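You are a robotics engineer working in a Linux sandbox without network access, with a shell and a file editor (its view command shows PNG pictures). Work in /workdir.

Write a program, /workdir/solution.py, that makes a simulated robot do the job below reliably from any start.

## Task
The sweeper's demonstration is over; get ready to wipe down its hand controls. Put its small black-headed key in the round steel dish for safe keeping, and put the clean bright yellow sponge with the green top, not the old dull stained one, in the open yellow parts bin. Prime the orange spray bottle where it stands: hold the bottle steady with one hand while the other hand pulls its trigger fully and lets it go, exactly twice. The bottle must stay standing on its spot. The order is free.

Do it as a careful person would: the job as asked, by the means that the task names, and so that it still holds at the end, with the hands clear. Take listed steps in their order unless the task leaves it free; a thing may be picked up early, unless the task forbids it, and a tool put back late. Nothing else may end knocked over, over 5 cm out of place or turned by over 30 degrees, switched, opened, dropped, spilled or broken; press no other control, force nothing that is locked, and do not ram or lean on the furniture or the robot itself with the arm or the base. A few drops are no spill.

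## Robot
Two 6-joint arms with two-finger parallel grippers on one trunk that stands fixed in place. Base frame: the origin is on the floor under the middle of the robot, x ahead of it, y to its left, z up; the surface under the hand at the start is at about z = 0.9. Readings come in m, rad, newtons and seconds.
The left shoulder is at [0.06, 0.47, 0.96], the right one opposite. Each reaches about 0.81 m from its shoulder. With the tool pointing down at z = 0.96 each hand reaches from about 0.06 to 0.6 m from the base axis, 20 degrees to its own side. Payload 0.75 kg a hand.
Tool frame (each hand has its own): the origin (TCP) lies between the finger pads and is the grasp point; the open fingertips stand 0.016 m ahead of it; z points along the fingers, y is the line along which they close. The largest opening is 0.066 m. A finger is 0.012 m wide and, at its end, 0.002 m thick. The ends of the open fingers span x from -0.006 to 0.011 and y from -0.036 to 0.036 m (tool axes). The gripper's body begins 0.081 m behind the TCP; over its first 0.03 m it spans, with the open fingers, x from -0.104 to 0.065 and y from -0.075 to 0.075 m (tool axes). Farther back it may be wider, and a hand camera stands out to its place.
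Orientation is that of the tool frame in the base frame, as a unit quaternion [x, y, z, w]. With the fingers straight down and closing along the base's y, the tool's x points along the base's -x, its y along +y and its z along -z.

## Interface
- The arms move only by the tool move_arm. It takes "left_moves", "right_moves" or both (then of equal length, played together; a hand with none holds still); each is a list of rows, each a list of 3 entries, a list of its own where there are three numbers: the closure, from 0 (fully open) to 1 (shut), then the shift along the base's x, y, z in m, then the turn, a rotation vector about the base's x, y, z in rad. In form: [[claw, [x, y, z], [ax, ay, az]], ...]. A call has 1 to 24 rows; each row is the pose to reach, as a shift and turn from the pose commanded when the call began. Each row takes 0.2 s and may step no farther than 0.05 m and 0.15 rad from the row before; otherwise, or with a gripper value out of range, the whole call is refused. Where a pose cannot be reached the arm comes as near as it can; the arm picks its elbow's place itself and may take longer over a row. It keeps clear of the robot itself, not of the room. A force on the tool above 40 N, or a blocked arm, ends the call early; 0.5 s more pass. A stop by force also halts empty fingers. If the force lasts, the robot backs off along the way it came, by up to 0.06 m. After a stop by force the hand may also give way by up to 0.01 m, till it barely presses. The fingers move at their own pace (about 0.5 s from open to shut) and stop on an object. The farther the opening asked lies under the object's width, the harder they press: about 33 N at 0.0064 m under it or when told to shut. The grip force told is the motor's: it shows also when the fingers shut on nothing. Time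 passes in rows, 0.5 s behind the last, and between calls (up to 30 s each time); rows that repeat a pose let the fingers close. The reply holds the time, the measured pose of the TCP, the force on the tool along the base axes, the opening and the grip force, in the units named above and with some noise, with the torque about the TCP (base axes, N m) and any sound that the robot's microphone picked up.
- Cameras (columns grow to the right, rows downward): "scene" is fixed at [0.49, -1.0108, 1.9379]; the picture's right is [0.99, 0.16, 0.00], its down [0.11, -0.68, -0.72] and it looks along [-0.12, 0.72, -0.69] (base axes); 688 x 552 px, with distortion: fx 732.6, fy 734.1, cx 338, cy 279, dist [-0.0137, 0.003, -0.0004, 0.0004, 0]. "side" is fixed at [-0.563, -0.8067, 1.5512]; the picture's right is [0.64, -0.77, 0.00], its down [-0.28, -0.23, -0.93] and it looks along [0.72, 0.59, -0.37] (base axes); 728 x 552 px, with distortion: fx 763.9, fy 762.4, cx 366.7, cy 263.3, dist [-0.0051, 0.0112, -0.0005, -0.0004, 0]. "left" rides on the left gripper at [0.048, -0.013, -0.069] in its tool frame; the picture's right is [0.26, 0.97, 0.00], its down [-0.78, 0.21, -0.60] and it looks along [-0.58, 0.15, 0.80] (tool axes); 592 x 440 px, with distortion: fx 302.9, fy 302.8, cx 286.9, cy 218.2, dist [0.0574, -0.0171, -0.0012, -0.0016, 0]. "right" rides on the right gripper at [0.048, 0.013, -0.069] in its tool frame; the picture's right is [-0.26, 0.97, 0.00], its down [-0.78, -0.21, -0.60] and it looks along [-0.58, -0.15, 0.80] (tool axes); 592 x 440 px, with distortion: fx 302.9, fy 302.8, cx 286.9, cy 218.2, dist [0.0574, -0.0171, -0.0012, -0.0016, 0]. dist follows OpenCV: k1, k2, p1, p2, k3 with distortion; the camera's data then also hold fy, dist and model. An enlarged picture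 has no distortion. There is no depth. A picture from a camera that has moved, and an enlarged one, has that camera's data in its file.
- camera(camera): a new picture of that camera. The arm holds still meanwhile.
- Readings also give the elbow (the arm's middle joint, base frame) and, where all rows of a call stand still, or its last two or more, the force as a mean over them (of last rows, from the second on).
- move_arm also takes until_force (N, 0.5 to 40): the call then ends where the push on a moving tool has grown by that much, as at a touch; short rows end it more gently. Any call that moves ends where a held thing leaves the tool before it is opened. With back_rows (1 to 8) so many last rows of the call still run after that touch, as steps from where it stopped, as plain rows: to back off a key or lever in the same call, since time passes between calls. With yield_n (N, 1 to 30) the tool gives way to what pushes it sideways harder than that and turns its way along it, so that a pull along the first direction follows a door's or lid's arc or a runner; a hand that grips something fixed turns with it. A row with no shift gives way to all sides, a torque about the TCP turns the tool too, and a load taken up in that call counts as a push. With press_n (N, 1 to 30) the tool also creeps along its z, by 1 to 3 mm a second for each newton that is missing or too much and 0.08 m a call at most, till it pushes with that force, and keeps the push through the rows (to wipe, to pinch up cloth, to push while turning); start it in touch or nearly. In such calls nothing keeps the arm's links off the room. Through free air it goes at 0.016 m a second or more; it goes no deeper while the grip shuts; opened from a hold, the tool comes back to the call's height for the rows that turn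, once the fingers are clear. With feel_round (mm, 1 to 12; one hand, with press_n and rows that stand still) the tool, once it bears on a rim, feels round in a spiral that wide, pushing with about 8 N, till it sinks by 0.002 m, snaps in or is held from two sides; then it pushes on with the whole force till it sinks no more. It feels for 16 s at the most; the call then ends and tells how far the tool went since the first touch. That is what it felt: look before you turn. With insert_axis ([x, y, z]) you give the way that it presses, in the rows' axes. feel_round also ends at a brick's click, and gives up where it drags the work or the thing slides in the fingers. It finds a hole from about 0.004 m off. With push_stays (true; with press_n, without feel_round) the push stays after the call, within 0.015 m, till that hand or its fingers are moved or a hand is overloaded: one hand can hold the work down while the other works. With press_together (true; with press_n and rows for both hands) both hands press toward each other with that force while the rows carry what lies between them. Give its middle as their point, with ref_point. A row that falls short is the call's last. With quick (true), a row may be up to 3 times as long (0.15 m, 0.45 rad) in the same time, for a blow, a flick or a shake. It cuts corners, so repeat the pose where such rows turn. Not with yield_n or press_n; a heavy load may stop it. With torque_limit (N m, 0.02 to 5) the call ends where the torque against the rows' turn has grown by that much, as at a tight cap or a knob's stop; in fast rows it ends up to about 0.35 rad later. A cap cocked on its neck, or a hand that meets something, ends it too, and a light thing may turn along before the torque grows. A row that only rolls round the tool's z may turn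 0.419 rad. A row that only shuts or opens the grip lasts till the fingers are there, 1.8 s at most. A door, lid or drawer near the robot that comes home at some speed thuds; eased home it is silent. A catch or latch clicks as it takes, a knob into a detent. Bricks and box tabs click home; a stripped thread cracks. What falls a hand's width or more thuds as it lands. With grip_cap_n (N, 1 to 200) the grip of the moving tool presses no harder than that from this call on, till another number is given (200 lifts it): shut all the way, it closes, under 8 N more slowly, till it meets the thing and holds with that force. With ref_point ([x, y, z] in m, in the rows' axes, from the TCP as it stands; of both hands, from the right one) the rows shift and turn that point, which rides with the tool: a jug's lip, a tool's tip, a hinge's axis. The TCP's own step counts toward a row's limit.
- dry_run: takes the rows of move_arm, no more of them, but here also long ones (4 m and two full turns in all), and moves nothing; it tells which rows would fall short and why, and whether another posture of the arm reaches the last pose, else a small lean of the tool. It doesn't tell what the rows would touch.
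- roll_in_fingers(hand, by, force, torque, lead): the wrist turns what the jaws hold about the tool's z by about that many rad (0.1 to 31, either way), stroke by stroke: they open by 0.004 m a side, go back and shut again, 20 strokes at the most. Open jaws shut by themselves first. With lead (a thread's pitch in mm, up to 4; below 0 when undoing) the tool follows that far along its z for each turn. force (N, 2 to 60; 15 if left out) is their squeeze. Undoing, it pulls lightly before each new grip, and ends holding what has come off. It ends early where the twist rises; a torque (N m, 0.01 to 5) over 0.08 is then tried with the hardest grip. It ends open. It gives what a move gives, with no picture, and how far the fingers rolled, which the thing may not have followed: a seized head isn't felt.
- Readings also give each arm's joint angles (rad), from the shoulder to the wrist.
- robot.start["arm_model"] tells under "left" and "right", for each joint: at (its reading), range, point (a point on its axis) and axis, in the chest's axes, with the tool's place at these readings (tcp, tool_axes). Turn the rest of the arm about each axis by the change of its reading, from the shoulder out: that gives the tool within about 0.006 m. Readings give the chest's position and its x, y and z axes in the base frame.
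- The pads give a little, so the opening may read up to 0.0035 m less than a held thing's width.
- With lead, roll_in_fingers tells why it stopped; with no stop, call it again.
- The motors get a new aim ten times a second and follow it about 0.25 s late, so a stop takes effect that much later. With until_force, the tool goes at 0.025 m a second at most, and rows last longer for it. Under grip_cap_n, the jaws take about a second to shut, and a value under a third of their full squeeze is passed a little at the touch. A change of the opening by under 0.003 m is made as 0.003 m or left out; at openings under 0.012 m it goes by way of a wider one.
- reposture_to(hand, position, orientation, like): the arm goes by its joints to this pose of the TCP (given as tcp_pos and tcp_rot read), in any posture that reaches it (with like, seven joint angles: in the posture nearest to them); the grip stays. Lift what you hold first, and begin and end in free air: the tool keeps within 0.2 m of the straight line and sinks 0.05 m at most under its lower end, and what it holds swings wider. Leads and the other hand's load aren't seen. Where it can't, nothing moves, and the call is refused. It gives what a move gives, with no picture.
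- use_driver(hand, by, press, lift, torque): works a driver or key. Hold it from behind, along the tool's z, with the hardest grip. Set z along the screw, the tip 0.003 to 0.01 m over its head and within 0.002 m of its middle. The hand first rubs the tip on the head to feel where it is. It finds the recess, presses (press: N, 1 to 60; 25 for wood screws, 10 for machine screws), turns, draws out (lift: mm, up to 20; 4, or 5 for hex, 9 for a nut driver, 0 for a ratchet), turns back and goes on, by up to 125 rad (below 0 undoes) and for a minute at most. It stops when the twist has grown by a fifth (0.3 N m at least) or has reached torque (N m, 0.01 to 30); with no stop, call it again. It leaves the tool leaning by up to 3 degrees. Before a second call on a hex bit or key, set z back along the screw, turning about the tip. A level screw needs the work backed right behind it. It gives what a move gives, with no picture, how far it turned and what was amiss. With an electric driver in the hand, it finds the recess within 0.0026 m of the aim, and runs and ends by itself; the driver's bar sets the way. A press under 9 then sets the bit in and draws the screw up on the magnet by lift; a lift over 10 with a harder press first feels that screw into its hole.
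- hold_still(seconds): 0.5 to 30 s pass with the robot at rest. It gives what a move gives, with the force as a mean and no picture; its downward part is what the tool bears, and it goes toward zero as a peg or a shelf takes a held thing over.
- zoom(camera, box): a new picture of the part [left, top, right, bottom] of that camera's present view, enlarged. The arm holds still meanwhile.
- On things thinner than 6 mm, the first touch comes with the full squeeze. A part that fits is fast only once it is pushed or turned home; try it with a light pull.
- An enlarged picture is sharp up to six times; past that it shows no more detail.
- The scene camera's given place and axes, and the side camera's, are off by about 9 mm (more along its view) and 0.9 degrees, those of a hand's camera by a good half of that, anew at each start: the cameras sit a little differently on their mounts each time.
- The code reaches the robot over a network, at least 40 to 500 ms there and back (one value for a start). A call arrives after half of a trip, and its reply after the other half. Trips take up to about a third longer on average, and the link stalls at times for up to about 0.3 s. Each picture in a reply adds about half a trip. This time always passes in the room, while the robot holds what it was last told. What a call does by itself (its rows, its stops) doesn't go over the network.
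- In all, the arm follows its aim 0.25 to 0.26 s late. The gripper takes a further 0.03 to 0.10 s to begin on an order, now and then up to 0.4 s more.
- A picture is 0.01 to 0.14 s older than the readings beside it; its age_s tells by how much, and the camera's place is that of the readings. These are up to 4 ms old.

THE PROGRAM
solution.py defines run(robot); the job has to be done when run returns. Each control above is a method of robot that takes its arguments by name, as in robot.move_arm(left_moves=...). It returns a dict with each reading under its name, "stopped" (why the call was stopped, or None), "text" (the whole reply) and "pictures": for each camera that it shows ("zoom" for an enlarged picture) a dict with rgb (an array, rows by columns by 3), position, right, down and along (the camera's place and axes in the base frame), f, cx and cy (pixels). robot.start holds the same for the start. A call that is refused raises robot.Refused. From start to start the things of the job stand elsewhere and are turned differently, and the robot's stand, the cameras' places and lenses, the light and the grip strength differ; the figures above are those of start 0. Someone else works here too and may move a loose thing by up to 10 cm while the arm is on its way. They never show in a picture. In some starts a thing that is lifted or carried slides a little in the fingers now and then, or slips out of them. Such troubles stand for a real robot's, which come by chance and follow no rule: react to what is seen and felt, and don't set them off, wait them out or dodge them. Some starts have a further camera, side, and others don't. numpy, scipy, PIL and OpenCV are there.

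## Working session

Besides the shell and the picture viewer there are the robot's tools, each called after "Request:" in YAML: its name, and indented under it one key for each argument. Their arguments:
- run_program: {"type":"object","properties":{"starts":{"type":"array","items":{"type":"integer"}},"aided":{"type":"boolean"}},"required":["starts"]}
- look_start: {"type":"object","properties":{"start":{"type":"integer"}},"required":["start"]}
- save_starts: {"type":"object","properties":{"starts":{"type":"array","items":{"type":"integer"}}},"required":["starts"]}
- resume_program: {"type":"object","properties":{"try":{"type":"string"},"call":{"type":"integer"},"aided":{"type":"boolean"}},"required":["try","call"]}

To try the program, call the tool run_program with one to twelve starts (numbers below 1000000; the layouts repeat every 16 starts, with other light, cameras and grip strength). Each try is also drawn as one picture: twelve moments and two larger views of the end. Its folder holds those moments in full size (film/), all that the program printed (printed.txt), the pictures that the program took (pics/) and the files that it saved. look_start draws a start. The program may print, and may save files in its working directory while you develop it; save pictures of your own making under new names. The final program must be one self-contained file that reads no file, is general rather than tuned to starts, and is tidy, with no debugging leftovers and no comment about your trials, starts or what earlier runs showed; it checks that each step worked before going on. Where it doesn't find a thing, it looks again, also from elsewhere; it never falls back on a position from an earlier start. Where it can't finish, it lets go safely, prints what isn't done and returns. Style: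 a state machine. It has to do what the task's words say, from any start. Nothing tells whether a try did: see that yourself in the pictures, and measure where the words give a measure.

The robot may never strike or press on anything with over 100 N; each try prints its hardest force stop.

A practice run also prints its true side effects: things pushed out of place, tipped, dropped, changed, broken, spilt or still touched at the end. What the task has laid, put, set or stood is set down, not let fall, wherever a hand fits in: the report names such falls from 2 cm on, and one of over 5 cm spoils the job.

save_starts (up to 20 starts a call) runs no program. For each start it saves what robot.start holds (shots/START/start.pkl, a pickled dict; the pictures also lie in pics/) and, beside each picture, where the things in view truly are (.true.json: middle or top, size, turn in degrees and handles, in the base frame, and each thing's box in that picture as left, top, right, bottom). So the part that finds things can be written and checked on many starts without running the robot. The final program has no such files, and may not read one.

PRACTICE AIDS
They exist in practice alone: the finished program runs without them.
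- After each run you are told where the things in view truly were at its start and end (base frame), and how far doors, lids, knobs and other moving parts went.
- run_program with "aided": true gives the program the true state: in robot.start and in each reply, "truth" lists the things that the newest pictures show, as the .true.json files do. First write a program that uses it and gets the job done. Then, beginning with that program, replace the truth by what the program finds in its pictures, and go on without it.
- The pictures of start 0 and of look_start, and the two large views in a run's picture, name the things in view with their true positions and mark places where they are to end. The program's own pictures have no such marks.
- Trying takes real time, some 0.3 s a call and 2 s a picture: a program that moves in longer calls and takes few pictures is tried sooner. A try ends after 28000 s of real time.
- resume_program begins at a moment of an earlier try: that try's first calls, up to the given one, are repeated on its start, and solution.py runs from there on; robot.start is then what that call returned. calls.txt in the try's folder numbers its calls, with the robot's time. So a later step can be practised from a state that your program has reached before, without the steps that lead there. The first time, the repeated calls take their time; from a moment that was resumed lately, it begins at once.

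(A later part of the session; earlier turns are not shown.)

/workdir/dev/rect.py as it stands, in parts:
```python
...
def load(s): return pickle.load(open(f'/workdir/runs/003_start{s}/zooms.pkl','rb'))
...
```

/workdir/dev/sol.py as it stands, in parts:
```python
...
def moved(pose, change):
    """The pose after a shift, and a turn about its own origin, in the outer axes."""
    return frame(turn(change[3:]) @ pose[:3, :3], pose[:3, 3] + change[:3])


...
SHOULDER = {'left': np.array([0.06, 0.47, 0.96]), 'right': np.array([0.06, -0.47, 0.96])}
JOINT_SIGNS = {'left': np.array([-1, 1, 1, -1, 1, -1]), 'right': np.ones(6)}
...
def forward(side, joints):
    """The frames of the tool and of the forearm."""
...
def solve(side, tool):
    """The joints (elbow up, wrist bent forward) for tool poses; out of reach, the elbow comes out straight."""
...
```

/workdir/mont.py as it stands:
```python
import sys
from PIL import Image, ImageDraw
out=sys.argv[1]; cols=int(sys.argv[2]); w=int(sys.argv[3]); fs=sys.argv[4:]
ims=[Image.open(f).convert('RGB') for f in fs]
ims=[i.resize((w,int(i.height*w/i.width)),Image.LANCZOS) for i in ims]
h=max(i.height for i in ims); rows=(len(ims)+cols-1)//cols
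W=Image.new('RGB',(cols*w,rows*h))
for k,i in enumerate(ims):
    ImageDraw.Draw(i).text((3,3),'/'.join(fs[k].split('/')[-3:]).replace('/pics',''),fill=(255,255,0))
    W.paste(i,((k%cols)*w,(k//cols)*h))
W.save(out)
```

View /workdir/runs/010_start0/film.png

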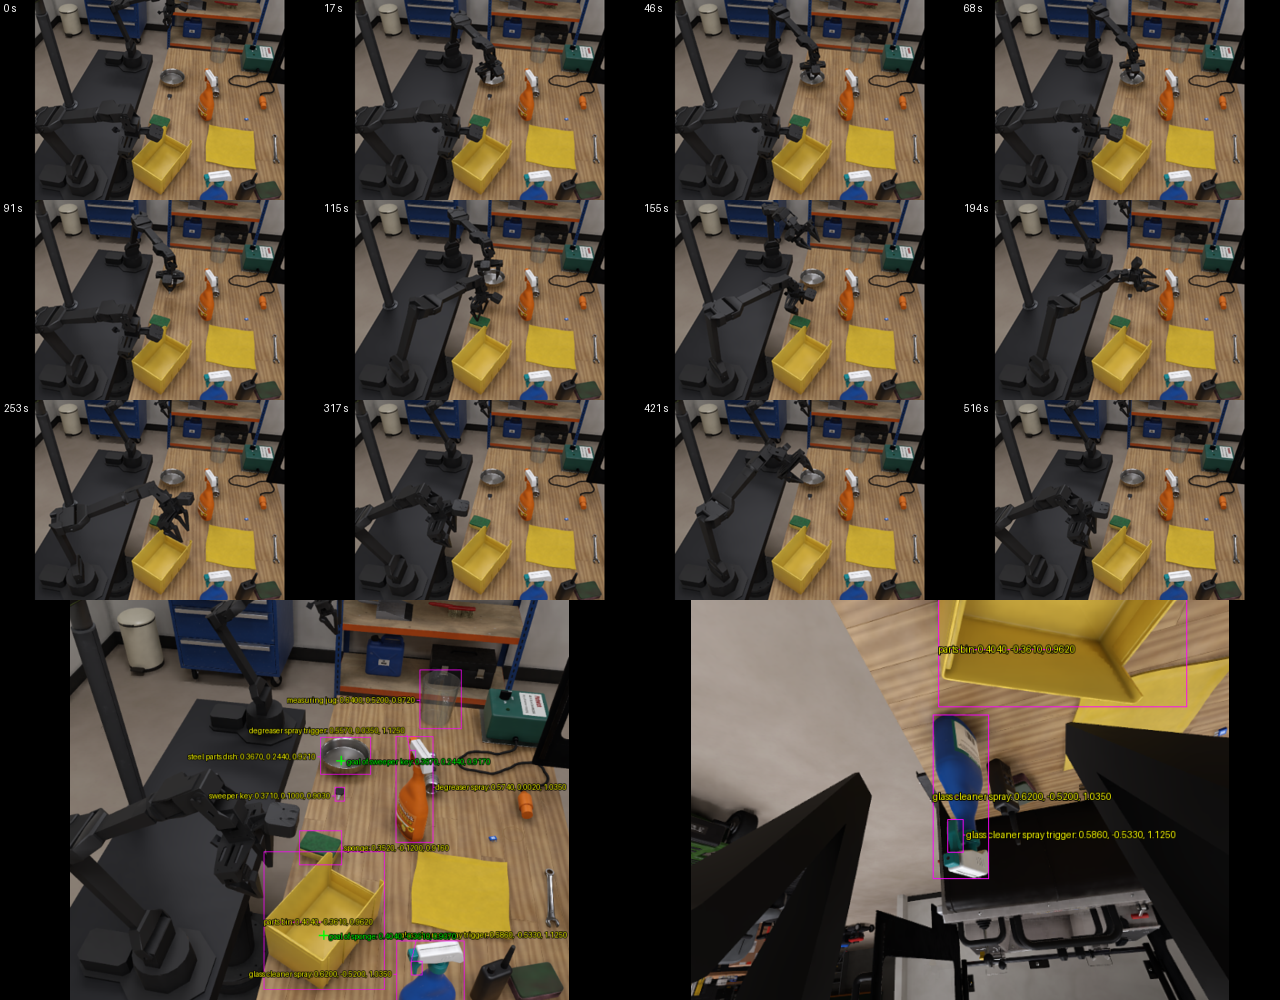

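```bash
cd /workdir && sed -n '166,210p;261,300p' runs/010_start0/trace.txt | cut -c1-200; echo; awk '/PLAN_PRIMING/{c++} c==1' runs/010_start8/trace.txt | cut -c1-200 | head -80
```

```text
== FIND SpongeErrand at call 78, 98 s
  #79 r 2 rows tcp [ 0.3   -0.47   1.158] w 66.0 g 0 F 1 q [-0.   -0.33  1.58 -0.    1.9  -0.  ]  
     plan right cost 0.29 own 0.29 clear [50.] q [ 0.32 -0.36  1.43 -0.    1.89  0.  ] 0.0s
  #80 r 4 rows tcp [ 0.298 -0.4    1.207] w 66.0 g 0 F 8 q [ 0.32 -0.37  1.44 -0.04  1.89 -0.02]  
  #81 camera right
     bin 0.66 0.82 [-5.7 3.4 -2.0|0.4 -0.0 -0.5] at [ 4.05000e-01 -3.52000e-01  4.23498e+02]
     sponge 0.94 0.89 [-1.9 -1.5 -1.9|-0.4 0.1 0.4] at [ 3.5300e-01 -1.0800e-01  1.6795e+02]
     other bottle 0.55 0.43 [-1.0 1.9 -0.2|-0.1 0.0 -1.3] at [ 0.627 -0.517 15.867]
  #82 camera right
     plan right cost 0.14 own 0.13 clear [50.] q [ 0.89  0.27  1.18 -0.    1.69  0.  ] 0.0s
  #83 r 12 rows tcp [ 0.341 -0.133  1.07 ] w 66.0 g 0 F 20 q [ 0.9   0.29  1.15 -0.04  1.7  -0.01]  
  #84 camera right
     sponge 0.99 1.00 [-6.2 -0.2 -1.4|0.0 0.1 0.0] at [ 3.48000e-01 -1.07000e-01  1.67675e+02]
     (bin? 0.86 0.03 in sight 0.36)
     bottle 0.88 0.31 [1.7 0.2 1.0|0.1 -0.0 0.0] at [5.8100e-01 6.0000e-03 1.1677e+02]
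     (dish? 0.88 0.15 in sight 0.22)
== PICK SpongeErrand at call 84, 105 s
     plan right cost 0.08 own 0.00 clear [50. 50. 50. 50.] q [ 0.98  0.43  1.21 -0.19  1.56  1.2 ] 0.0s
  #85 r 11 rows tcp [ 0.354 -0.098  0.986] w 66.0 g 0 F 9 q [ 1.    0.45  1.2  -0.24  1.55  1.2 ]  
  #86 camera right
     sponge 0.99 0.76 [-1.5 -0.5 -0.0|0.0 -0.0 -0.1] at [ 3.50000e-01 -1.09000e-01  1.67686e+02]
     (bin? 0.82 0.25 in sight 0.19)
  #87 r 2 rows tcp [ 0.352 -0.1    0.959] w 66.0 g 0 F 7 q [ 1.    0.5   1.22 -0.24  1.55  1.21]  
  #88 r 1 rows tcp [ 0.352 -0.102  0.958] w 66.0 g 0 F 16 q [ 1.    0.5   1.22 -0.23  1.55  1.2 ]  
  #89 r 1 rows tcp [ 0.352 -0.102  0.958] w 66.0 g 0 F 8 q [ 1.    0.5   1.22 -0.23  1.55  1.2 ]  
  #90 r 1 rows tcp [ 0.353 -0.101  0.967] w 66.0 g 0 F 14 q [ 1.    0.48  1.22 -0.24  1.55  1.2 ]  
  #91 r 1 rows tcp [ 0.352 -0.101  0.963] w 66.0 g 0 F 11 q [ 1.    0.48  1.23 -0.24  1.53  1.21]  
     settle miss (tool) [-0.2 -0.6 -2.1]
  #92 camera right
     sponge 0.99 0.79 [0.3 -0.0 -0.0|-0.0 0.1 0.0] at [ 3.52000e-01 -1.09000e-01  1.67772e+02]
     (bin? 0.77 0.22 in sight 0.19)
  #93 r 1 rows tcp [ 0.351 -0.102  0.964] w 66.0 g 0 F 16 q [ 1.    0.48  1.23 -0.24  1.54  1.2 ]  
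  #94 r 1 rows tcp [ 0.354 -0.102  0.97 ] w 66.0 g 0 F 22 q [ 1.    0.48  1.21 -0.23  1.56  1.2 ]  
  #95 r 1 rows tcp [ 0.353 -0.1    0.97 ] w 66.0 g 0 F 8 q [ 1.    0.48  1.21 -0.23  1.55  1.2 ]  
     settle miss (tool) [ 1.  -0.3  4.2]
  #96 r 18 rows tcp [ 0.349 -0.115  0.928] w 66.0 g 0 F 16 q [ 0.96  0.35  1.54 -0.18  1.18  1.2 ]  
     settle miss (tool) [0.4 0.1 2.5]
  #97 r 2 rows tcp [ 0.349 -0.115  0.926] w 38.8 g 8 F 17 q [ 0.96  0.35  1.56 -0.18  1.17  1.2 ]  
  #98 r 2 rows tcp [ 0.351 -0.117  0.964] w 36.8 g 7 F 8 q [ 0.95  0.27  1.56 -0.18  1.18  1.2 ]  
== CARRY SpongeErrand at call 98, 126 s
     plan right cost 0.56 own 0.39 clear [14. 27. 43. 13. 19. 28.] q [ 0.27  0.1   1.89 -0.    1.15  0.72] 0.2s
  #99 r 16 rows tcp [ 0.39  -0.38   1.094] w 36.8 g 7 F 7 q [ 0.28 -0.35  1.88 -0.03  1.15  0.72]  
  #100 camera right
     other bottle 0.97 0.36 [9.4 -4.9 1.7|0.0 -0.1 0.6] at [ 0.636 -0.524 17.782]
!! setback
== PLAN_PRIMING Priming at call 118, 151 s
  #119 l 2 rows tcp [0.367 0.117 1.035] w 65.6 g 0 F 4 q [-0.84  0.22  1.38 -0.03  1.32  0.77]  
     plan left cost 0.87 own 0.80 clear [50.] q [-1.05  0.04  1.13  0.63  1.35  0.78] 0.0s
  #120 l 9 rows tcp [0.376 0.132 1.234] w 65.6 g 0 F 10 q [-1.06  0.05  1.14  0.6   1.37  0.8 ]  
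  #121 camera left
     bottle 0.88 1.00 [3.8 5.9 -5.2|0.9 -0.1 1.4] at [5.83000e-01 1.10000e-02 1.18232e+02]
     bin 0.93 0.36 [-2.7 1.5 -1.1|0.1 -0.1 -0.4] at [ 4.03000e-01 -3.55000e-01  4.23516e+02]
     other bottle 0.70 0.84 [-1.8 2.8 2.3|-0.1 -0.1 0.4] at [ 0.626 -0.517 18.359]
  #122 l 18 rows tcp [0.306 0.463 1.241] w 65.6 g 0 F 16 q [-0.02 -0.44  1.41 -0.01  1.79  0.03]  
  #123 r 2 rows tcp [ 0.349 -0.118  1.033] w 65.6 g 0 F 10 q [ 0.96  0.13  1.54 -0.18  1.18  1.21]  
     plan right cost 0.87 own 0.80 clear [50.] q [0.42 0.05 1.12 0.63 1.35 0.78] 0.0s
  #124 r 10 rows tcp [ 0.431 -0.179  1.241] w 65.6 g 0 F 10 q [0.44 0.06 1.11 0.59 1.34 0.79]  
  #125 camera right
     bottle 0.94 1.00 [-2.1 0.4 -2.1|-0.1 -0.1 -0.1] at [5.77000e-01 6.00000e-03 1.17384e+02]
  #126 r 11 rows tcp [ 0.313 -0.474  1.245] w 65.6 g 0 F 15 q [-0.   -0.44  1.4  -0.02  1.76 -0.01]  
     plan right cost 0.17 own 0.01 clear [50. 50. 50.] q [ 0.95  0.69  1.04 -1.76  0.69 -1.33] 0.0s
     plan left cost 0.17 own 0.00 clear [25. 36. 36.] q [-0.59  0.64  1.23 -2.07  0.58 -0.99] 0.2s
     plan left cost 0.67 own 0.19 clear [48. 50. 50.] q [-0.98  0.82  0.79  1.59  1.04  1.53] 0.0s
     plan right cost 0.18 own 0.00 clear [37. 32. 24.] q [0.58 0.67 1.15 1.92 0.65 1.15] 0.1s
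== HOLD_BOTTLE Priming at call 126, 167 s
  #127 r 2 rows tcp [ 0.313 -0.475  1.244] w 65.6 g 0 F 14 q [-0.   -0.44  1.41 -0.02  1.76 -0.01]  
  #128 r 18 rows tcp [ 0.531 -0.31   1.194] w 65.6 g 0 F 18 q [ 0.6   0.09  1.3  -0.81  1.19  0.86]  
  #129 r 13 rows tcp [0.491 0.009 1.126] w 65.6 g 0 F 20 q [ 1.05  0.48  1.21 -1.42  0.76  1.51]  
  #130 camera right
     (bottle? 0.95 0.13 in sight 0.60)
     bottle 0.95 0.13 [-5.4 -0.6 -1.0|-0.4 -0.1 -1.0] at [5.74000e-01 5.00000e-03 1.16506e+02]
  #131 l 2 rows tcp [0.304 0.464 1.24 ] w 65.6 g 0 F 6 q [-0.01 -0.45  1.42 -0.02  1.8   0.03]  
  #132 l 18 rows tcp [0.454 0.195 1.165] w 65.6 g 0 F 8 q [-0.24  0.14  1.42 -1.09  1.34  1.23]  
  #133 l 14 rows tcp [0.558 0.076 1.047] w 65.6 g 0 F 10 q [-0.43  0.6   1.43 -1.97  0.97  2.19]  
  #134 camera left
     (bottle? 0.49 0.22 in sight 0.88)
     other bottle 0.46 0.31 [2.6 -7.4 -2.0|0.1 0.1 -0.0] at [ 0.63  -0.527 17.887]
!! setback
== RECOVER Priming at call 134, 186 s
== LET_GO Priming at call 134, 186 s
  #135 l 18 rows tcp [0.432 0.244 1.162] w 65.6 g 0 F 18 q [-0.19  0.02  1.46 -0.87  1.41  0.99]  
  #136 l 14 rows tcp [0.302 0.465 1.231] w 65.6 g 0 F 8 q [ 0.01 -0.46  1.46 -0.04  1.78  0.04]  
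  #137 r 18 rows tcp [ 0.486 -0.397  1.205] w 65.6 g 0 F 15 q [ 0.43 -0.06  1.35 -0.6   1.34  0.6 ]  
  #138 r 12 rows tcp [ 0.311 -0.474  1.238] w 65.6 g 0 F 15 q [ 0.02 -0.45  1.44 -0.05  1.75  0.01]  
== CHOOSE Priming at call 138, 202 s

== PLAN_PRIMING Priming at call 89, 97 s
  #90 l 2 rows tcp [0.302 0.464 1.248] w 66.0 g 0 F 3 q [ 0.02 -0.48  1.42 -0.05  1.76 -0.03]  
     plan left cost 0.87 own 0.80 clear [50.] q [-1.11 -0.04  1.24  0.65  1.35  0.74] 0.0s
  #91 l 18 rows tcp [0.359 0.146 1.24 ] w 66.0 g 0 F 19 q [-1.07 -0.04  1.22  0.56  1.35  0.74]  
  #92 camera left
     bottle 0.89 0.96 [0.9 2.5 -7.9|0.2 0.5 179.8] at [5.57000e-01 9.00000e-03 6.09634e+02]
     bin 0.87 0.78 [-4.7 -13.7 -8.2|0.5 0.1 1.1] at [ 5.3100e-01 -4.0800e-01  5.9304e+02]
     (other bottle? None in sight 0.21)
  #93 l 18 rows tcp [0.31  0.46  1.242] w 66.0 g 0 F 15 q [ 0.   -0.46  1.43 -0.06  1.75 -0.01]  
  #94 r 2 rows tcp [ 0.492 -0.167  1.037] w 66.0 g 0 F 7 q [ 0.59  0.35  1.2   0.06  1.24 -0.42]  
     plan right cost 0.87 own 0.80 clear [50.] q [0.44 0.06 1.11 0.63 1.36 0.78] 0.0s
  #95 r 15 rows tcp [ 0.425 -0.169  1.245] w 66.0 g 0 F 10 q [0.45 0.07 1.09 0.6  1.35 0.81]  
  #96 camera right
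     bottle 0.88 1.00 [-13.6 -3.6 -1.1|0.3 0.6 1.0] at [5.50000e-01 1.00000e-02 6.10813e+02]
     dish 0.88 0.44 [0.9 1.1 2.1|0.2 -0.1 1.0] at [0.561 0.313 0.   ]
  #97 r 11 rows tcp [ 0.306 -0.466  1.245] w 66.0 g 0 F 17 q [-0.   -0.45  1.41  0.02  1.78  0.01]  
     plan right cost 0.35 own 0.03 clear [50. 50. 50.] q [ 1.01  0.79  0.85 -1.61  1.03 -1.49] 0.0s
     plan left cost 0.16 own 0.00 clear [31. 46. 41.] q [-0.52  0.68  1.14 -1.77  0.89 -1.25] 0.1s
     plan left cost 0.16 own 0.01 clear [50. 50. 50.] q [-1.    0.68  1.05  1.7   0.88  1.36] 0.0s
     plan right cost 0.16 own 0.00 clear [25. 36. 36.] q [0.58 0.68 1.17 1.91 0.7  1.13] 0.2s
== HOLD_BOTTLE Priming at call 97, 114 s
  #98 r 2 rows tcp [ 0.304 -0.468  1.244] w 66.0 g 0 F 15 q [-0.01 -0.46  1.42  0.02  1.78  0.  ]  
  #99 r 18 rows tcp [ 0.51  -0.273  1.224] w 66.0 g 0 F 21 q [ 0.72  0.1   1.22 -0.87  1.27  1.  ]  
  #100 r 13 rows tcp [ 0.483 -0.003  1.126] w 66.0 g 0 F 25 q [ 1.1   0.53  1.11 -1.37  1.    1.55]  
  #101 camera right
     (bottle? 0.98 0.15 in sight 0.58)
     bottle 0.98 0.15 [1.4 -4.6 -1.2|-0.2 0.1 0.4] at [5.63000e-01 8.00000e-03 6.10998e+02]
  #102 l 2 rows tcp [0.308 0.461 1.24 ] w 66.0 g 0 F 6 q [ 0.01 -0.46  1.44 -0.06  1.75 -0.02]  
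  #103 l 18 rows tcp [0.497 0.189 1.15 ] w 66.0 g 0 F 20 q [-0.21  0.33  1.24 -1.18  1.4  -0.85]  
  #104 l 9 rows tcp [0.574 0.103 1.07 ] w 66.0 g 0 F 23 q [-0.32  0.71  1.17 -1.77  1.22 -1.25]  
  #105 camera left
     bottle 0.74 0.75 [3.7 6.2 -1.6|0.1 -0.1 0.6] at [5.66000e-01 1.80000e-02 6.11365e+02]
     bin 0.84 0.61 [3.9 -0.4 2.6|-0.2 -0.2 3.0] at [ 5.40000e-01 -3.96000e-01  5.95389e+02]
     other bottle 0.68 0.60 [11.4 3.1 0.3|-0.0 0.0 1.2] at [ 0.768 -0.479  8.203]
  #106 l 4 rows tcp [0.576 0.065 1.067] w 66.0 g 0 F 25 q [-0.39  0.77  1.08 -1.78  1.13 -1.28]  
  #107 l 1 rows tcp [0.577 0.065 1.067] w 66.0 g 0 F 20 q [-0.39  0.77  1.08 -1.78  1.13 -1.28]  
  #108 l 1 rows tcp [0.575 0.065 1.068] w 66.0 g 0 F 28 q [-0.39  0.76  1.09 -1.78  1.13 -1.28]  
  #109 l 1 rows tcp [0.573 0.066 1.076] w 66.0 g 0 F 27 q [-0.39  0.74  1.09 -1.78  1.13 -1.28]  
     settle miss (tool) [-1.  -0.3  0.1]
  #110 camera left
     bottle 0.70 0.71 [1.1 0.1 -0.7|0.1 -0.2 -1.3] at [5.62000e-01 1.20000e-02 6.09058e+02]
     bin 0.82 0.55 [-2.0 -0.9 1.2|-0.1 -0.0 1.2] at [ 5.33000e-01 -3.97000e-01  5.94094e+02]
     other bottle 0.85 0.63 [4.1 1.5 0.3|-0.0 0.0 1.5] at [ 0.764 -0.481  9.043]
  #111 l 4 rows tcp [0.572 0.037 1.082] w 66.0 g 0 F 26 q [-0.44  0.79  0.98 -1.78  1.09 -1.31]  
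  #112 l 2 rows tcp [0.575 0.036 1.076] w 66.0 g 0 F 12 q [-0.44  0.81  0.97 -1.76  1.08 -1.33]  
  #113 l 1 rows tcp [0.577 0.037 1.071] w 66.0 g 0 F 17 q [-0.44  0.82  0.97 -1.76  1.08 -1.33]  
  #114 l 1 rows tcp [0.576 0.037 1.069] w 66.0 g 0 F 28 q [-0.44  0.82  0.98 -1.77  1.08 -1.32]  
  #115 l 1 rows tcp [0.576 0.036 1.073] w 66.0 g 0 F 8 q [-0.44  0.82  0.97 -1.77  1.08 -1.33]  
     settle miss (tool) [ 2.3  0.7 -0.5]
  #116 l 2 rows tcp [0.574 0.035 1.074] w 40.9 g 19 F 4 q [-0.44  0.82  0.96 -1.77  1.08 -1.32]  
== REACH_TRIGGER Priming at call 116, 143 s
  #117 camera right
     (bottle? 0.98 0.15 in sight 0.53)
     bottle 0.98 0.15 [1.5 -0.2 0.1|0.1 0.0 1.4] at [5.63000e-01 1.10000e-02 6.11352e+02]
  #118 r 3 rows tcp [ 0.52  -0.006  1.113] w 66.0 g 0 F 23 q [ 1.03  0.6   1.02 -1.34  0.94  1.48]  
  #119 r 1 rows tcp [ 0.52  -0.005  1.112] w 66.0 g 0 F 8 q [ 1.03  0.6   1.02 -1.33  0.94  1.48]  
  #120 r 2 rows tcp [ 0.519 -0.008  1.118] w 66.0 g 0 F 28 q [ 1.03  0.59  1.03 -1.33  0.94  1.48]  
  #121 r 1 rows tcp [ 0.518 -0.01   1.123] w 66.0 g 0 F 29 q [ 1.03  0.58  1.03 -1.33  0.95  1.48]  
     settle miss (tool) [ 1.   1.3 -0.2]
  #122 camera right
     (bottle? 0.94 0.06 in sight 0.52)
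!! setback
== RECOVER Priming at call 122, 147 s
== LET_GO Priming at call 122, 147 s
  #123 r 2 rows tcp [ 0.518 -0.011  1.124] w 66.0 g 0 F 28 q [ 1.03  0.58  1.03 -1.33  0.95  1.48]  
  #124 r 5 rows tcp [ 0.485 -0.013  1.13 ] w 66.0 g 0 F 26 q [ 1.09  0.5   1.15 -1.36  0.99  1.54]  
  #125 l 2 rows tcp [0.574 0.035 1.077] w 66.0 g 0 F 9 q [-0.44  0.81  0.96 -1.77  1.08 -1.32]  
  #126 l 10 rows tcp [0.574 0.113 1.073] w 66.0 g 0 F 25 q [-0.31  0.68  1.23 -1.78  1.2  -1.22]  
  #127 l 18 rows tcp [0.421 0.324 1.204] w 66.0 g 0 F 19 q [-0.06 -0.05  1.31 -0.66  1.62 -0.41]  
  #128 l 9 rows tcp [0.311 0.465 1.24 ] w 66.0 g 0 F 15 q [ 0.05 -0.47  1.45 -0.09  1.73  0.01]  
  #129 r 18 rows tcp [ 0.471 -0.367  1.234] w 66.0 g 0 F 15 q [ 0.53 -0.08  1.29 -0.65  1.38  0.75]  
  #130 r 13 rows tcp [ 0.308 -0.468  1.238] w 66.0 g 0 F 15 q [ 0.01 -0.47  1.45 -0.    1.74  0.01]  
== CHOOSE Priming at call 130, 168 s
```

```bash
cd /workdir && ls runs/010_start0/fit* | tr '\n' ' '; ls runs/010_start8/fit* | xargs -n1 basename | tr '\n' ' '
```

```text
runs/010_start0/fit_000_scene.jpg runs/010_start0/fit_000_side.jpg runs/010_start0/fit_004_left.jpg runs/010_start0/fit_008_right.jpg runs/010_start0/fit_011_left.jpg runs/010_start0/fit_013_scene.jpg runs/010_start0/fit_017_left.jpg runs/010_start0/fit_020_left.jpg runs/010_start0/fit_026_left.jpg runs/010_start0/fit_032_left.jpg runs/010_start0/fit_038_left.jpg runs/010_start0/fit_044_left.jpg runs/010_start0/fit_050_left.jpg runs/010_start0/fit_056_left.jpg runs/010_start0/fit_062_left.jpg runs/010_start0/fit_068_left.jpg runs/010_start0/fit_081_right.jpg runs/010_start0/fit_084_right.jpg runs/010_start0/fit_086_right.jpg runs/010_start0/fit_092_right.jpg runs/010_start0/fit_100_right.jpg runs/010_start0/fit_102_right.jpg runs/010_start0/fit_104_right.jpg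 runs/010_start0/fit_106_right.jpg runs/010_start0/fit_108_right.jpg runs/010_start0/fit_110_right.jpg runs/010_start0/fit_112_right.jpg runs/010_start0/fit_121_left.jpg runs/010_start0/fit_125_right.jpg runs/010_start0/fit_130_right.jpg runs/010_start0/fit_134_left.jpg runs/010_start0/fit_141_left.jpg runs/010_start0/fit_145_right.jpg runs/010_start0/fit_150_right.jpg runs/010_start0/fit_154_left.jpg runs/010_start0/fit_161_left.jpg runs/010_start0/fit_165_right.jpg runs/010_start0/fit_170_right.jpg runs/010_start0/fit_175_left.jpg runs/010_start0/fit_179_right.jpg runs/010_start0/fit_184_right.jpg runs/010_start0/fit_188_left.jpg runs/010_start0/fit_195_left.jpg runs/010_start0/fit_199_right.jpg runs/010_start0/fit_204_right.jpg runs/010_start0/fit_208_left.jpg runs/010_start0/fit_215_left.jpg runs/010_start0/fit_219_right.jpg runs/010_start0/fit_224_right.jpg runs/010_start0/fit_228_left.jpg runs/010_start0/fit_235_left.jpg runs/010_start0/fit_239_right.jpg runs/010_start0/fit_244_right.jpg runs/010_start0/fit_248_left.jpg fit_000_scene.jpg fit_000_side.jpg fit_004_left.jpg fit_008_right.jpg fit_011_left.jpg fit_013_scene.jpg fit_017_side.jpg fit_020_left.jpg fit_024_left.jpg fit_027_left.jpg fit_030_left.jpg fit_033_left.jpg fit_038_left.jpg fit_047_left.jpg fit_052_right.jpg fit_055_right.jpg fit_057_right.jpg fit_061_right.jpg fit_070_right.jpg fit_072_right.jpg fit_074_right.jpg fit_076_right.jpg fit_078_right.jpg fit_080_right.jpg fit_082_right.jpg fit_092_left.jpg fit_096_right.jpg fit_101_right.jpg fit_105_left.jpg fit_110_left.jpg fit_117_right.jpg fit_122_right.jpg fit_133_left.jpg fit_137_right.jpg fit_142_right.jpg fit_146_left.jpg fit_151_left.jpg fit_155_right.jpg fit_157_right.jpg fit_168_left.jpg fit_172_right.jpg fit_177_right.jpg fit_181_left.jpg fit_186_left.jpg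 fit_190_right.jpg fit_195_right.jpg fit_206_left.jpg fit_210_right.jpg fit_215_right.jpg fit_219_left.jpg fit_221_left.jpg fit_228_right.jpg fit_233_right.jpg fit_244_left.jpg fit_248_right.jpg fit_253_right.jpg fit_257_left.jpg fit_259_left.jpg fit_266_right.jpg fit_269_right.jpg fit_280_left.jpg fit_284_right.jpg fit_289_right.jpg fit_293_left.jpg fit_298_left.jpg fit_304_right.jpg fit_309_right.jpg fit_320_left.jpg fit_324_right.jpg fit_329_right.jpg fit_333_left.jpg fit_335_left.jpg fit_342_right.jpg fit_347_right.jpg 
```

```bash
cd /workdir && python mont.py /tmp/m.png 3 560 runs/010_start0/fit_100_right.jpg runs/010_start0/fit_130_right.jpg runs/010_start0/fit_134_left.jpg runs/010_start8/fit_070_right.jpg runs/010_start8/fit_101_right.jpg runs/010_start8/fit_105_left.jpg runs/010_start8/fit_110_left.jpg runs/010_start8/fit_122_right.jpg runs/010_start8/fit_047_left.jpg
```

```text
(no output)
```

View /tmp/m.png

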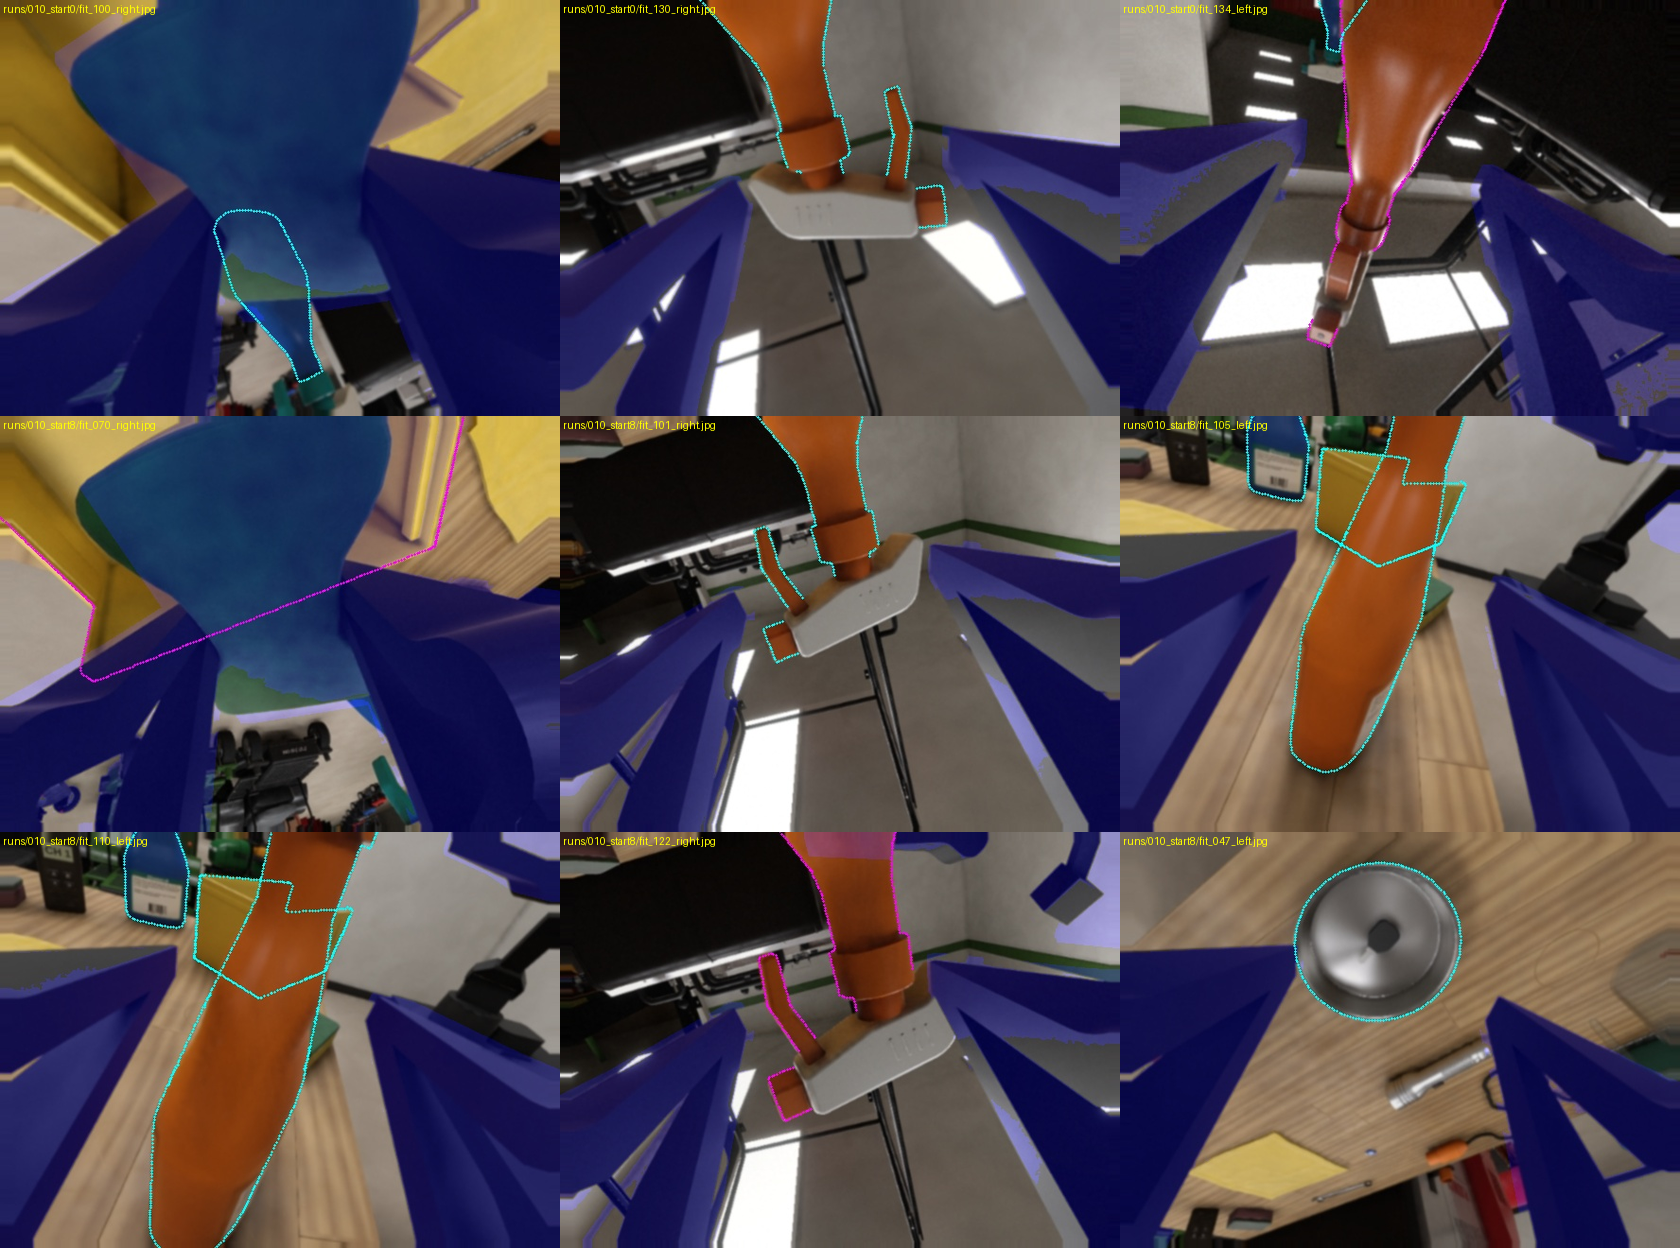

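```bash
cd /workdir && ls runs/010_start0/pics | head -30 | tr '\n' ' '; cat runs/010_start0/calls.txt | sed -n '130,138p' | cut -c1-200; python - <<'E'
from PIL import Image
a=Image.open('runs/010_start0/fit_134_left.jpg').crop((150,0,450,400)).resize((750,1000),Image.LANCZOS)
a.save('/tmp/a.png')
E
```

```text
000_left.json 000_left.png 000_right.json 000_right.png 000_scene.json 000_scene.png 000_side.json 000_side.png 002_left.json 002_left.png 004_left.json 004_left.png 007_right.json 007_right.png 009_right.json 009_right.png 013_left.json 013_left.png 014_left.json 014_left.png 015_scene.json 015_scene.png 016_zoom.json 016_zoom.png 017_zoom.json 017_zoom.png 019_left.json 019_left.png 023_left.json 023_left.png 130 176.3 s camera
131 177.6 s move_arm
132 182.0 s move_arm
133 185.5 s move_arm
134 185.8 s camera
135 190.4 s move_arm
136 194.0 s move_arm
137 198.5 s move_arm
138 201.6 s move_arm
```

View /tmp/a.png

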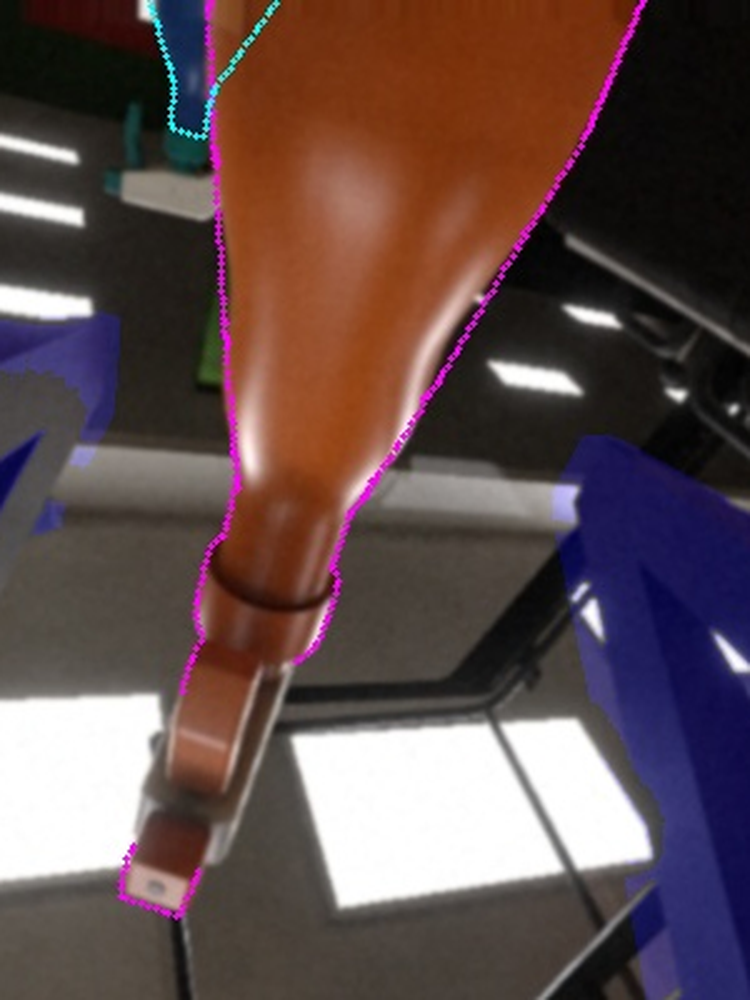

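```bash
cd /workdir/dev && cat > lag.py <<'E'
"""reconstructs the commanded joints from the rows and lists lag per call"""
import sys,pickle
from sol import *
np.set_printoptions(linewidth=200,suppress=True,precision=1)
def series(run,side):
    log=pickle.load(open(f'/workdir/runs/{run}/log.pkl','rb')); cmd=None; out=[]
    for i,(n,k,r) in enumerate(log):
        if n!='move_arm': continue
        q=np.delete(r[f'{side}_joint angles'],2)*JOINT_SIGNS[side]
        if cmd is None: cmd=forward(side,q)[0]; 
        if f'{side}_moves' in k:
            row=k[f'{side}_moves'][-1]; cmd=moved(cmd,np.array(row[1]+row[2]))
            if r['stopped']: cmd=forward(side,q)[0]
            out.append((i+1,len(k[f'{side}_moves']),solve(side,cmd),q))
    return out
if __name__=='__main__':
    S=series(sys.argv[1],sys.argv[2]); 
    for a,b in zip(S,S[1:]):
        if int(sys.argv[3])<=b[0]<=int(sys.argv[4]): print(b[0],b[1],'dcmd',(b[2]-a[2])[:5]*1000,'dq',(b[3]-a[3])[:5]*1000,'lag',(b[2]-b[3])*1000)
E
python lag.py 010_start0 left 18 31; python lag.py 010_start0 right 85 98; python lag.py 010_start8 left 104 116; python lag.py 010_start8 right 99 123
```

```text
18 2 dcmd [0. 0. 0. 0. 0.] dq [ 0.  5. -7.  0.  0.] lag [  2.4   0.6 -15.3  -2.3  10.    5.9]
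19 7 dcmd [  -6.3   20.7  112.4   10.5 -237.9] dq [  -2.   19.   97.    0. -227.] lag [-1.8  2.3  0.1  8.1 -0.9  0.5]
21 4 dcmd [  7.3  94.4 -19.2  -3.3   1.9] dq [  7.  86.   9.  -2. -10.] lag [ -1.5  10.8 -28.1   6.9  11.   -4.4]
22 1 dcmd [ -5.  -32.3 -10.3  -1.1  10. ] dq [  0.   0. -30.  -2.  23.] lag [ -6.5 -21.5  -8.4   7.8  -2.   -9.2]
23 1 dcmd [ -4.4  -5.7  19.1   1.1 -12.6] dq [ -4.   0.   7.   0. -13.] lag [ -6.8 -27.1   3.7   8.9  -1.5 -12.2]
24 1 dcmd [-0.4 -5.6 12.   1.   0.4] dq [-1.  0. 21.  0. -8.] lag [ -6.2 -32.7  -5.3   9.9   6.9  -3. ]
25 1 dcmd [  0.6  -5.7 -13.9   1.1   8.3] dq [-2. -2.  0.  0.  8.] lag [ -3.7 -36.4 -19.3  11.    7.2  -0.9]
27 4 dcmd [  0.8  64.6  -4.4   0.7 -13.1] dq [  0.  19.  -5.   6. -14.] lag [ -2.8   9.2 -18.6   5.6   8.1   0.2]
28 2 dcmd [ 0.7 14.7 -1.1 -5.2  6.4] dq [ 0. 14. -2. -6.  6.] lag [ -2.1   9.9 -17.7   6.4   8.5   1.4]
29 2 dcmd [0. 0. 0. 0. 0.] dq [ 0.  4. -3.  2.  5.] lag [ -2.1   5.9 -14.7   4.4   3.5   1.4]
30 2 dcmd [  -0.2 -116.4    1.2    0.5   -0.7] dq [  3. -72.   0.  -5.  -7.] lag [ -5.3 -38.5 -13.6   9.9   9.9  -5.9]
31 7 dcmd [ 240.6 -416.5  496.6    6.1 -160.6] dq [ 239. -473.  482.    7. -143.] lag [-3.7 17.9  1.1  9.  -7.8 -7. ]
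85 11 dcmd [ 101.4  166.7   53.4 -191.4 -151.2] dq [ 109.  161.   52. -196. -159.] lag [-4.5  2.4 -0.6  3.2 -2.2  1.2]
87 2 dcmd [-4.5 50.5 13.9  6.1  1.6] dq [ 0. 50. 14.  0.  0.] lag [-9.   2.9 -0.7  9.4 -0.6 -2.3]
88 1 dcmd [ -4.6 -32.9   4.3   6.3  -0.2] dq [-7.  0.  2.  9.  4.] lag [ -6.6 -30.    1.6   6.6  -4.7  -4.3]
89 1 dcmd [  5.  -16.4   0.8  -4.9  -3.6] dq [1. 0. 0. 0. 2.] lag [ -2.6 -46.4   2.4   1.7 -10.3  -4.6]
90 1 dcmd [  1.4 -15.9   0.2  -2.7  -5.4] dq [  0. -19.  -2.  -4.  -6.] lag [ -1.2 -43.3   4.6   3.   -9.7  -3. ]
91 1 dcmd [ 1.6 31.2  3.8  0.9  0.2] dq [  2.   0.  14.   0. -14.] lag [ -1.6 -12.1  -5.6   4.    4.5  -2.8]
93 1 dcmd [ -5.7   4.2 -16.3   4.3  16.1] dq [ 2.  0.  0. -1. 13.] lag [ -9.3  -7.9 -21.9   9.3   7.6  -5.8]
94 1 dcmd [ -3.2   4.3 -13.7   2.7   3.1] dq [ -5.   0. -22.   3.  14.] lag [ -7.5  -3.6 -13.6   9.   -3.2  -7. ]
95 1 dcmd [  5.    3.7  14.4  -0.3 -11. ] dq [ 0.  0.  0.  4. -7.] lag [-2.6  0.1  0.9  4.7 -7.3 -4.3]
96 18 dcmd [ -43.8 -153.   335.2   57.6 -370.4] dq [ -37. -127.  335.   48. -369.] lag [ -9.3 -25.9   1.1  14.3  -8.7  -6.6]
97 2 dcmd [0. 0. 0. 0. 0.] dq [ -4.  -2.  10.   7. -14.] lag [ -5.3 -23.9  -8.9   7.3   5.3  -6.6]
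98 2 dcmd [ -0.1 -92.3  -0.7   0.3  -0.1] dq [ -3. -82.   0.  -1.   7.] lag [ -2.4 -34.3  -9.6   8.6  -1.8  -3.7]
104 9 dcmd [-114.8  384.2  -76.9 -585.6 -186. ] dq [-112.  388.  -75. -581. -185.] lag [ -2.3   2.2 -12.3 -26.8   7.8  12.3]
106 4 dcmd [-68.3  53.5 -93.7 -18.  -90. ] dq [-68.  52. -90. -19. -84.] lag [ -2.7   3.7 -16.  -25.8   1.8  15.6]
107 1 dcmd [  0.4 -32.4  15.1   4.7  -0.5] dq [ 0.  2. -4.  5. -2.] lag [ -2.2 -30.6   3.2 -26.1   3.3  21.4]
108 1 dcmd [  0.3 -20.8  14.2  -4.9   5. ] dq [ 0. -7. 11. -2.  0.] lag [ -1.9 -44.4   6.4 -29.    8.4  23.5]
109 1 dcmd [  0.4 -13.4   2.4   0.9   1.2] dq [  0. -17.   7.  -2.   0.] lag [ -1.5 -40.8   1.8 -26.    9.5  25.2]
111 4 dcmd [ -48.6   94.4 -129.6   15.8  -51.6] dq [ -49.   50. -110.    7.  -43.] lag [ -1.    3.6 -17.8 -17.2   1.    9.8]
112 2 dcmd [  5.   16.3 -11.6   8.6  -2.7] dq [  0.  16. -16.  12.  -7.] lag [  4.    3.9 -13.4 -20.7   5.3  13.9]
113 1 dcmd [ 2.1  0.4 14.4 -5.   5.1] dq [4. 7. 0. 2. 1.] lag [  2.   -2.7   1.  -27.7   9.4  19. ]
114 1 dcmd [ -5.  -31.6   3.2  -5.    3.5] dq [-2.  2.  9. -7.  2.] lag [ -1.  -36.3  -4.8 -25.7  10.9  17.3]
115 1 dcmd [  0.1  -7.6 -15.5   5.3   1.4] dq [ 0. -2. -9.  0.  2.] lag [ -0.8 -41.9 -11.3 -20.4  10.3  16.3]
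116 2 dcmd [0. 0. 0. 0. 0.] dq [-2. -2. -2.  4.  0.] lag [  1.2 -39.9  -9.3 -24.4  10.3  11.3]
99 18 dcmd [ 725.9  573.9 -226.  -896.5 -518.4] dq [ 725.  560. -201. -897. -515.] lag [  2.1   3.  -18.7  -2.2  -4.4   5.1]
100 13 dcmd [ 379.9  425.6 -106.6 -484.4 -264.9] dq [ 384.  433. -106. -500. -269.] lag [ -1.9  -4.4 -19.3  13.4  -0.2 -15.8]
118 3 dcmd [-70.9  69.  -85.3  37.  -63.8] dq [-67.  70. -85.  34. -57.] lag [ -5.9  -5.4 -19.5  16.4  -7.  -16.5]
119 1 dcmd [  1.1 -32.7  15.6   2.4   0.4] dq [ 0.  0.  0.  8. -6.] lag [ -4.7 -38.1  -4.   10.8  -0.6  -8.7]
120 2 dcmd [  1.2 -22.3   8.1  -5.    6.6] dq [  0. -12.   3.   0.   4.] lag [ -3.6 -48.4   1.1   5.9   2.   -2.3]
121 1 dcmd [  1.2 -10.3   5.   -4.9   2.7] dq [  0. -11.   2.   0.   7.] lag [ -2.4 -47.6   4.1   1.   -2.4   4. ]
123 2 dcmd [0. 0. 0. 0. 0.] dq [ 0. -3.  3.  0.  0.] lag [ -2.4 -44.6   1.1   1.   -2.4   2. ]
```

```bash
cd /workdir/dev && cat > lag2.py <<'E'
from lag import *
import glob
rows=[]
for run in ('010_start0','010_start8'):
  for side in ('left','right'):
    S=series(run,side); edge={}
    for j in (1,2):
      last=None
      for a,b in zip(S,S[1:]):
        dq=b[3][j]-a[3][j]; dc=b[2][j]-a[2][j]
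        if abs(dq)>0.006 and b[1]<=5 and dq*dc>0:
            r=np.linalg.norm((forward(side,b[3])[0][:3,3]-SHOULDER[side])[:2])
            rows.append((j,np.sign(dq),r,(b[2]-b[3])[j]))
R=np.array(rows)
for j in (1,2):
  for s in (1,-1):
    m=R[(R[:,0]==j)&(R[:,1]==s)]
    for lo,hi in ((0,.38),(.38,.46),(.46,.54),(.54,.62),(.62,.8)):
        k=m[(m[:,2]>lo)&(m[:,2]<=hi)]
        if len(k): print(j,s,lo,len(k),'%.1f +- %.1f'%(np.median(k[:,3])*1000,k[:,3].std()*1000))
E
python lag2.py
```

```text
1 1 0 10 41.7 +- 16.5
1 1 0.46 10 10.3 +- 9.2
1 1 0.54 3 5.2 +- 2.5
1 1 0.62 26 3.5 +- 4.1
1 -1 0 8 -26.0 +- 5.2
1 -1 0.38 3 -34.3 +- 3.3
1 -1 0.46 8 -35.7 +- 5.8
1 -1 0.54 2 -43.1 +- 2.2
1 -1 0.62 19 -43.8 +- 2.3
2 1 0 3 2.9 +- 4.7
2 1 0.46 9 -5.3 +- 5.8
2 1 0.54 1 -5.2 +- 0.0
2 1 0.62 19 1.4 +- 3.8
2 -1 0 9 -5.1 +- 5.6
2 -1 0.46 6 -12.6 +- 5.0
2 -1 0.54 2 -22.5 +- 3.5
2 -1 0.62 26 -18.6 +- 5.1
```

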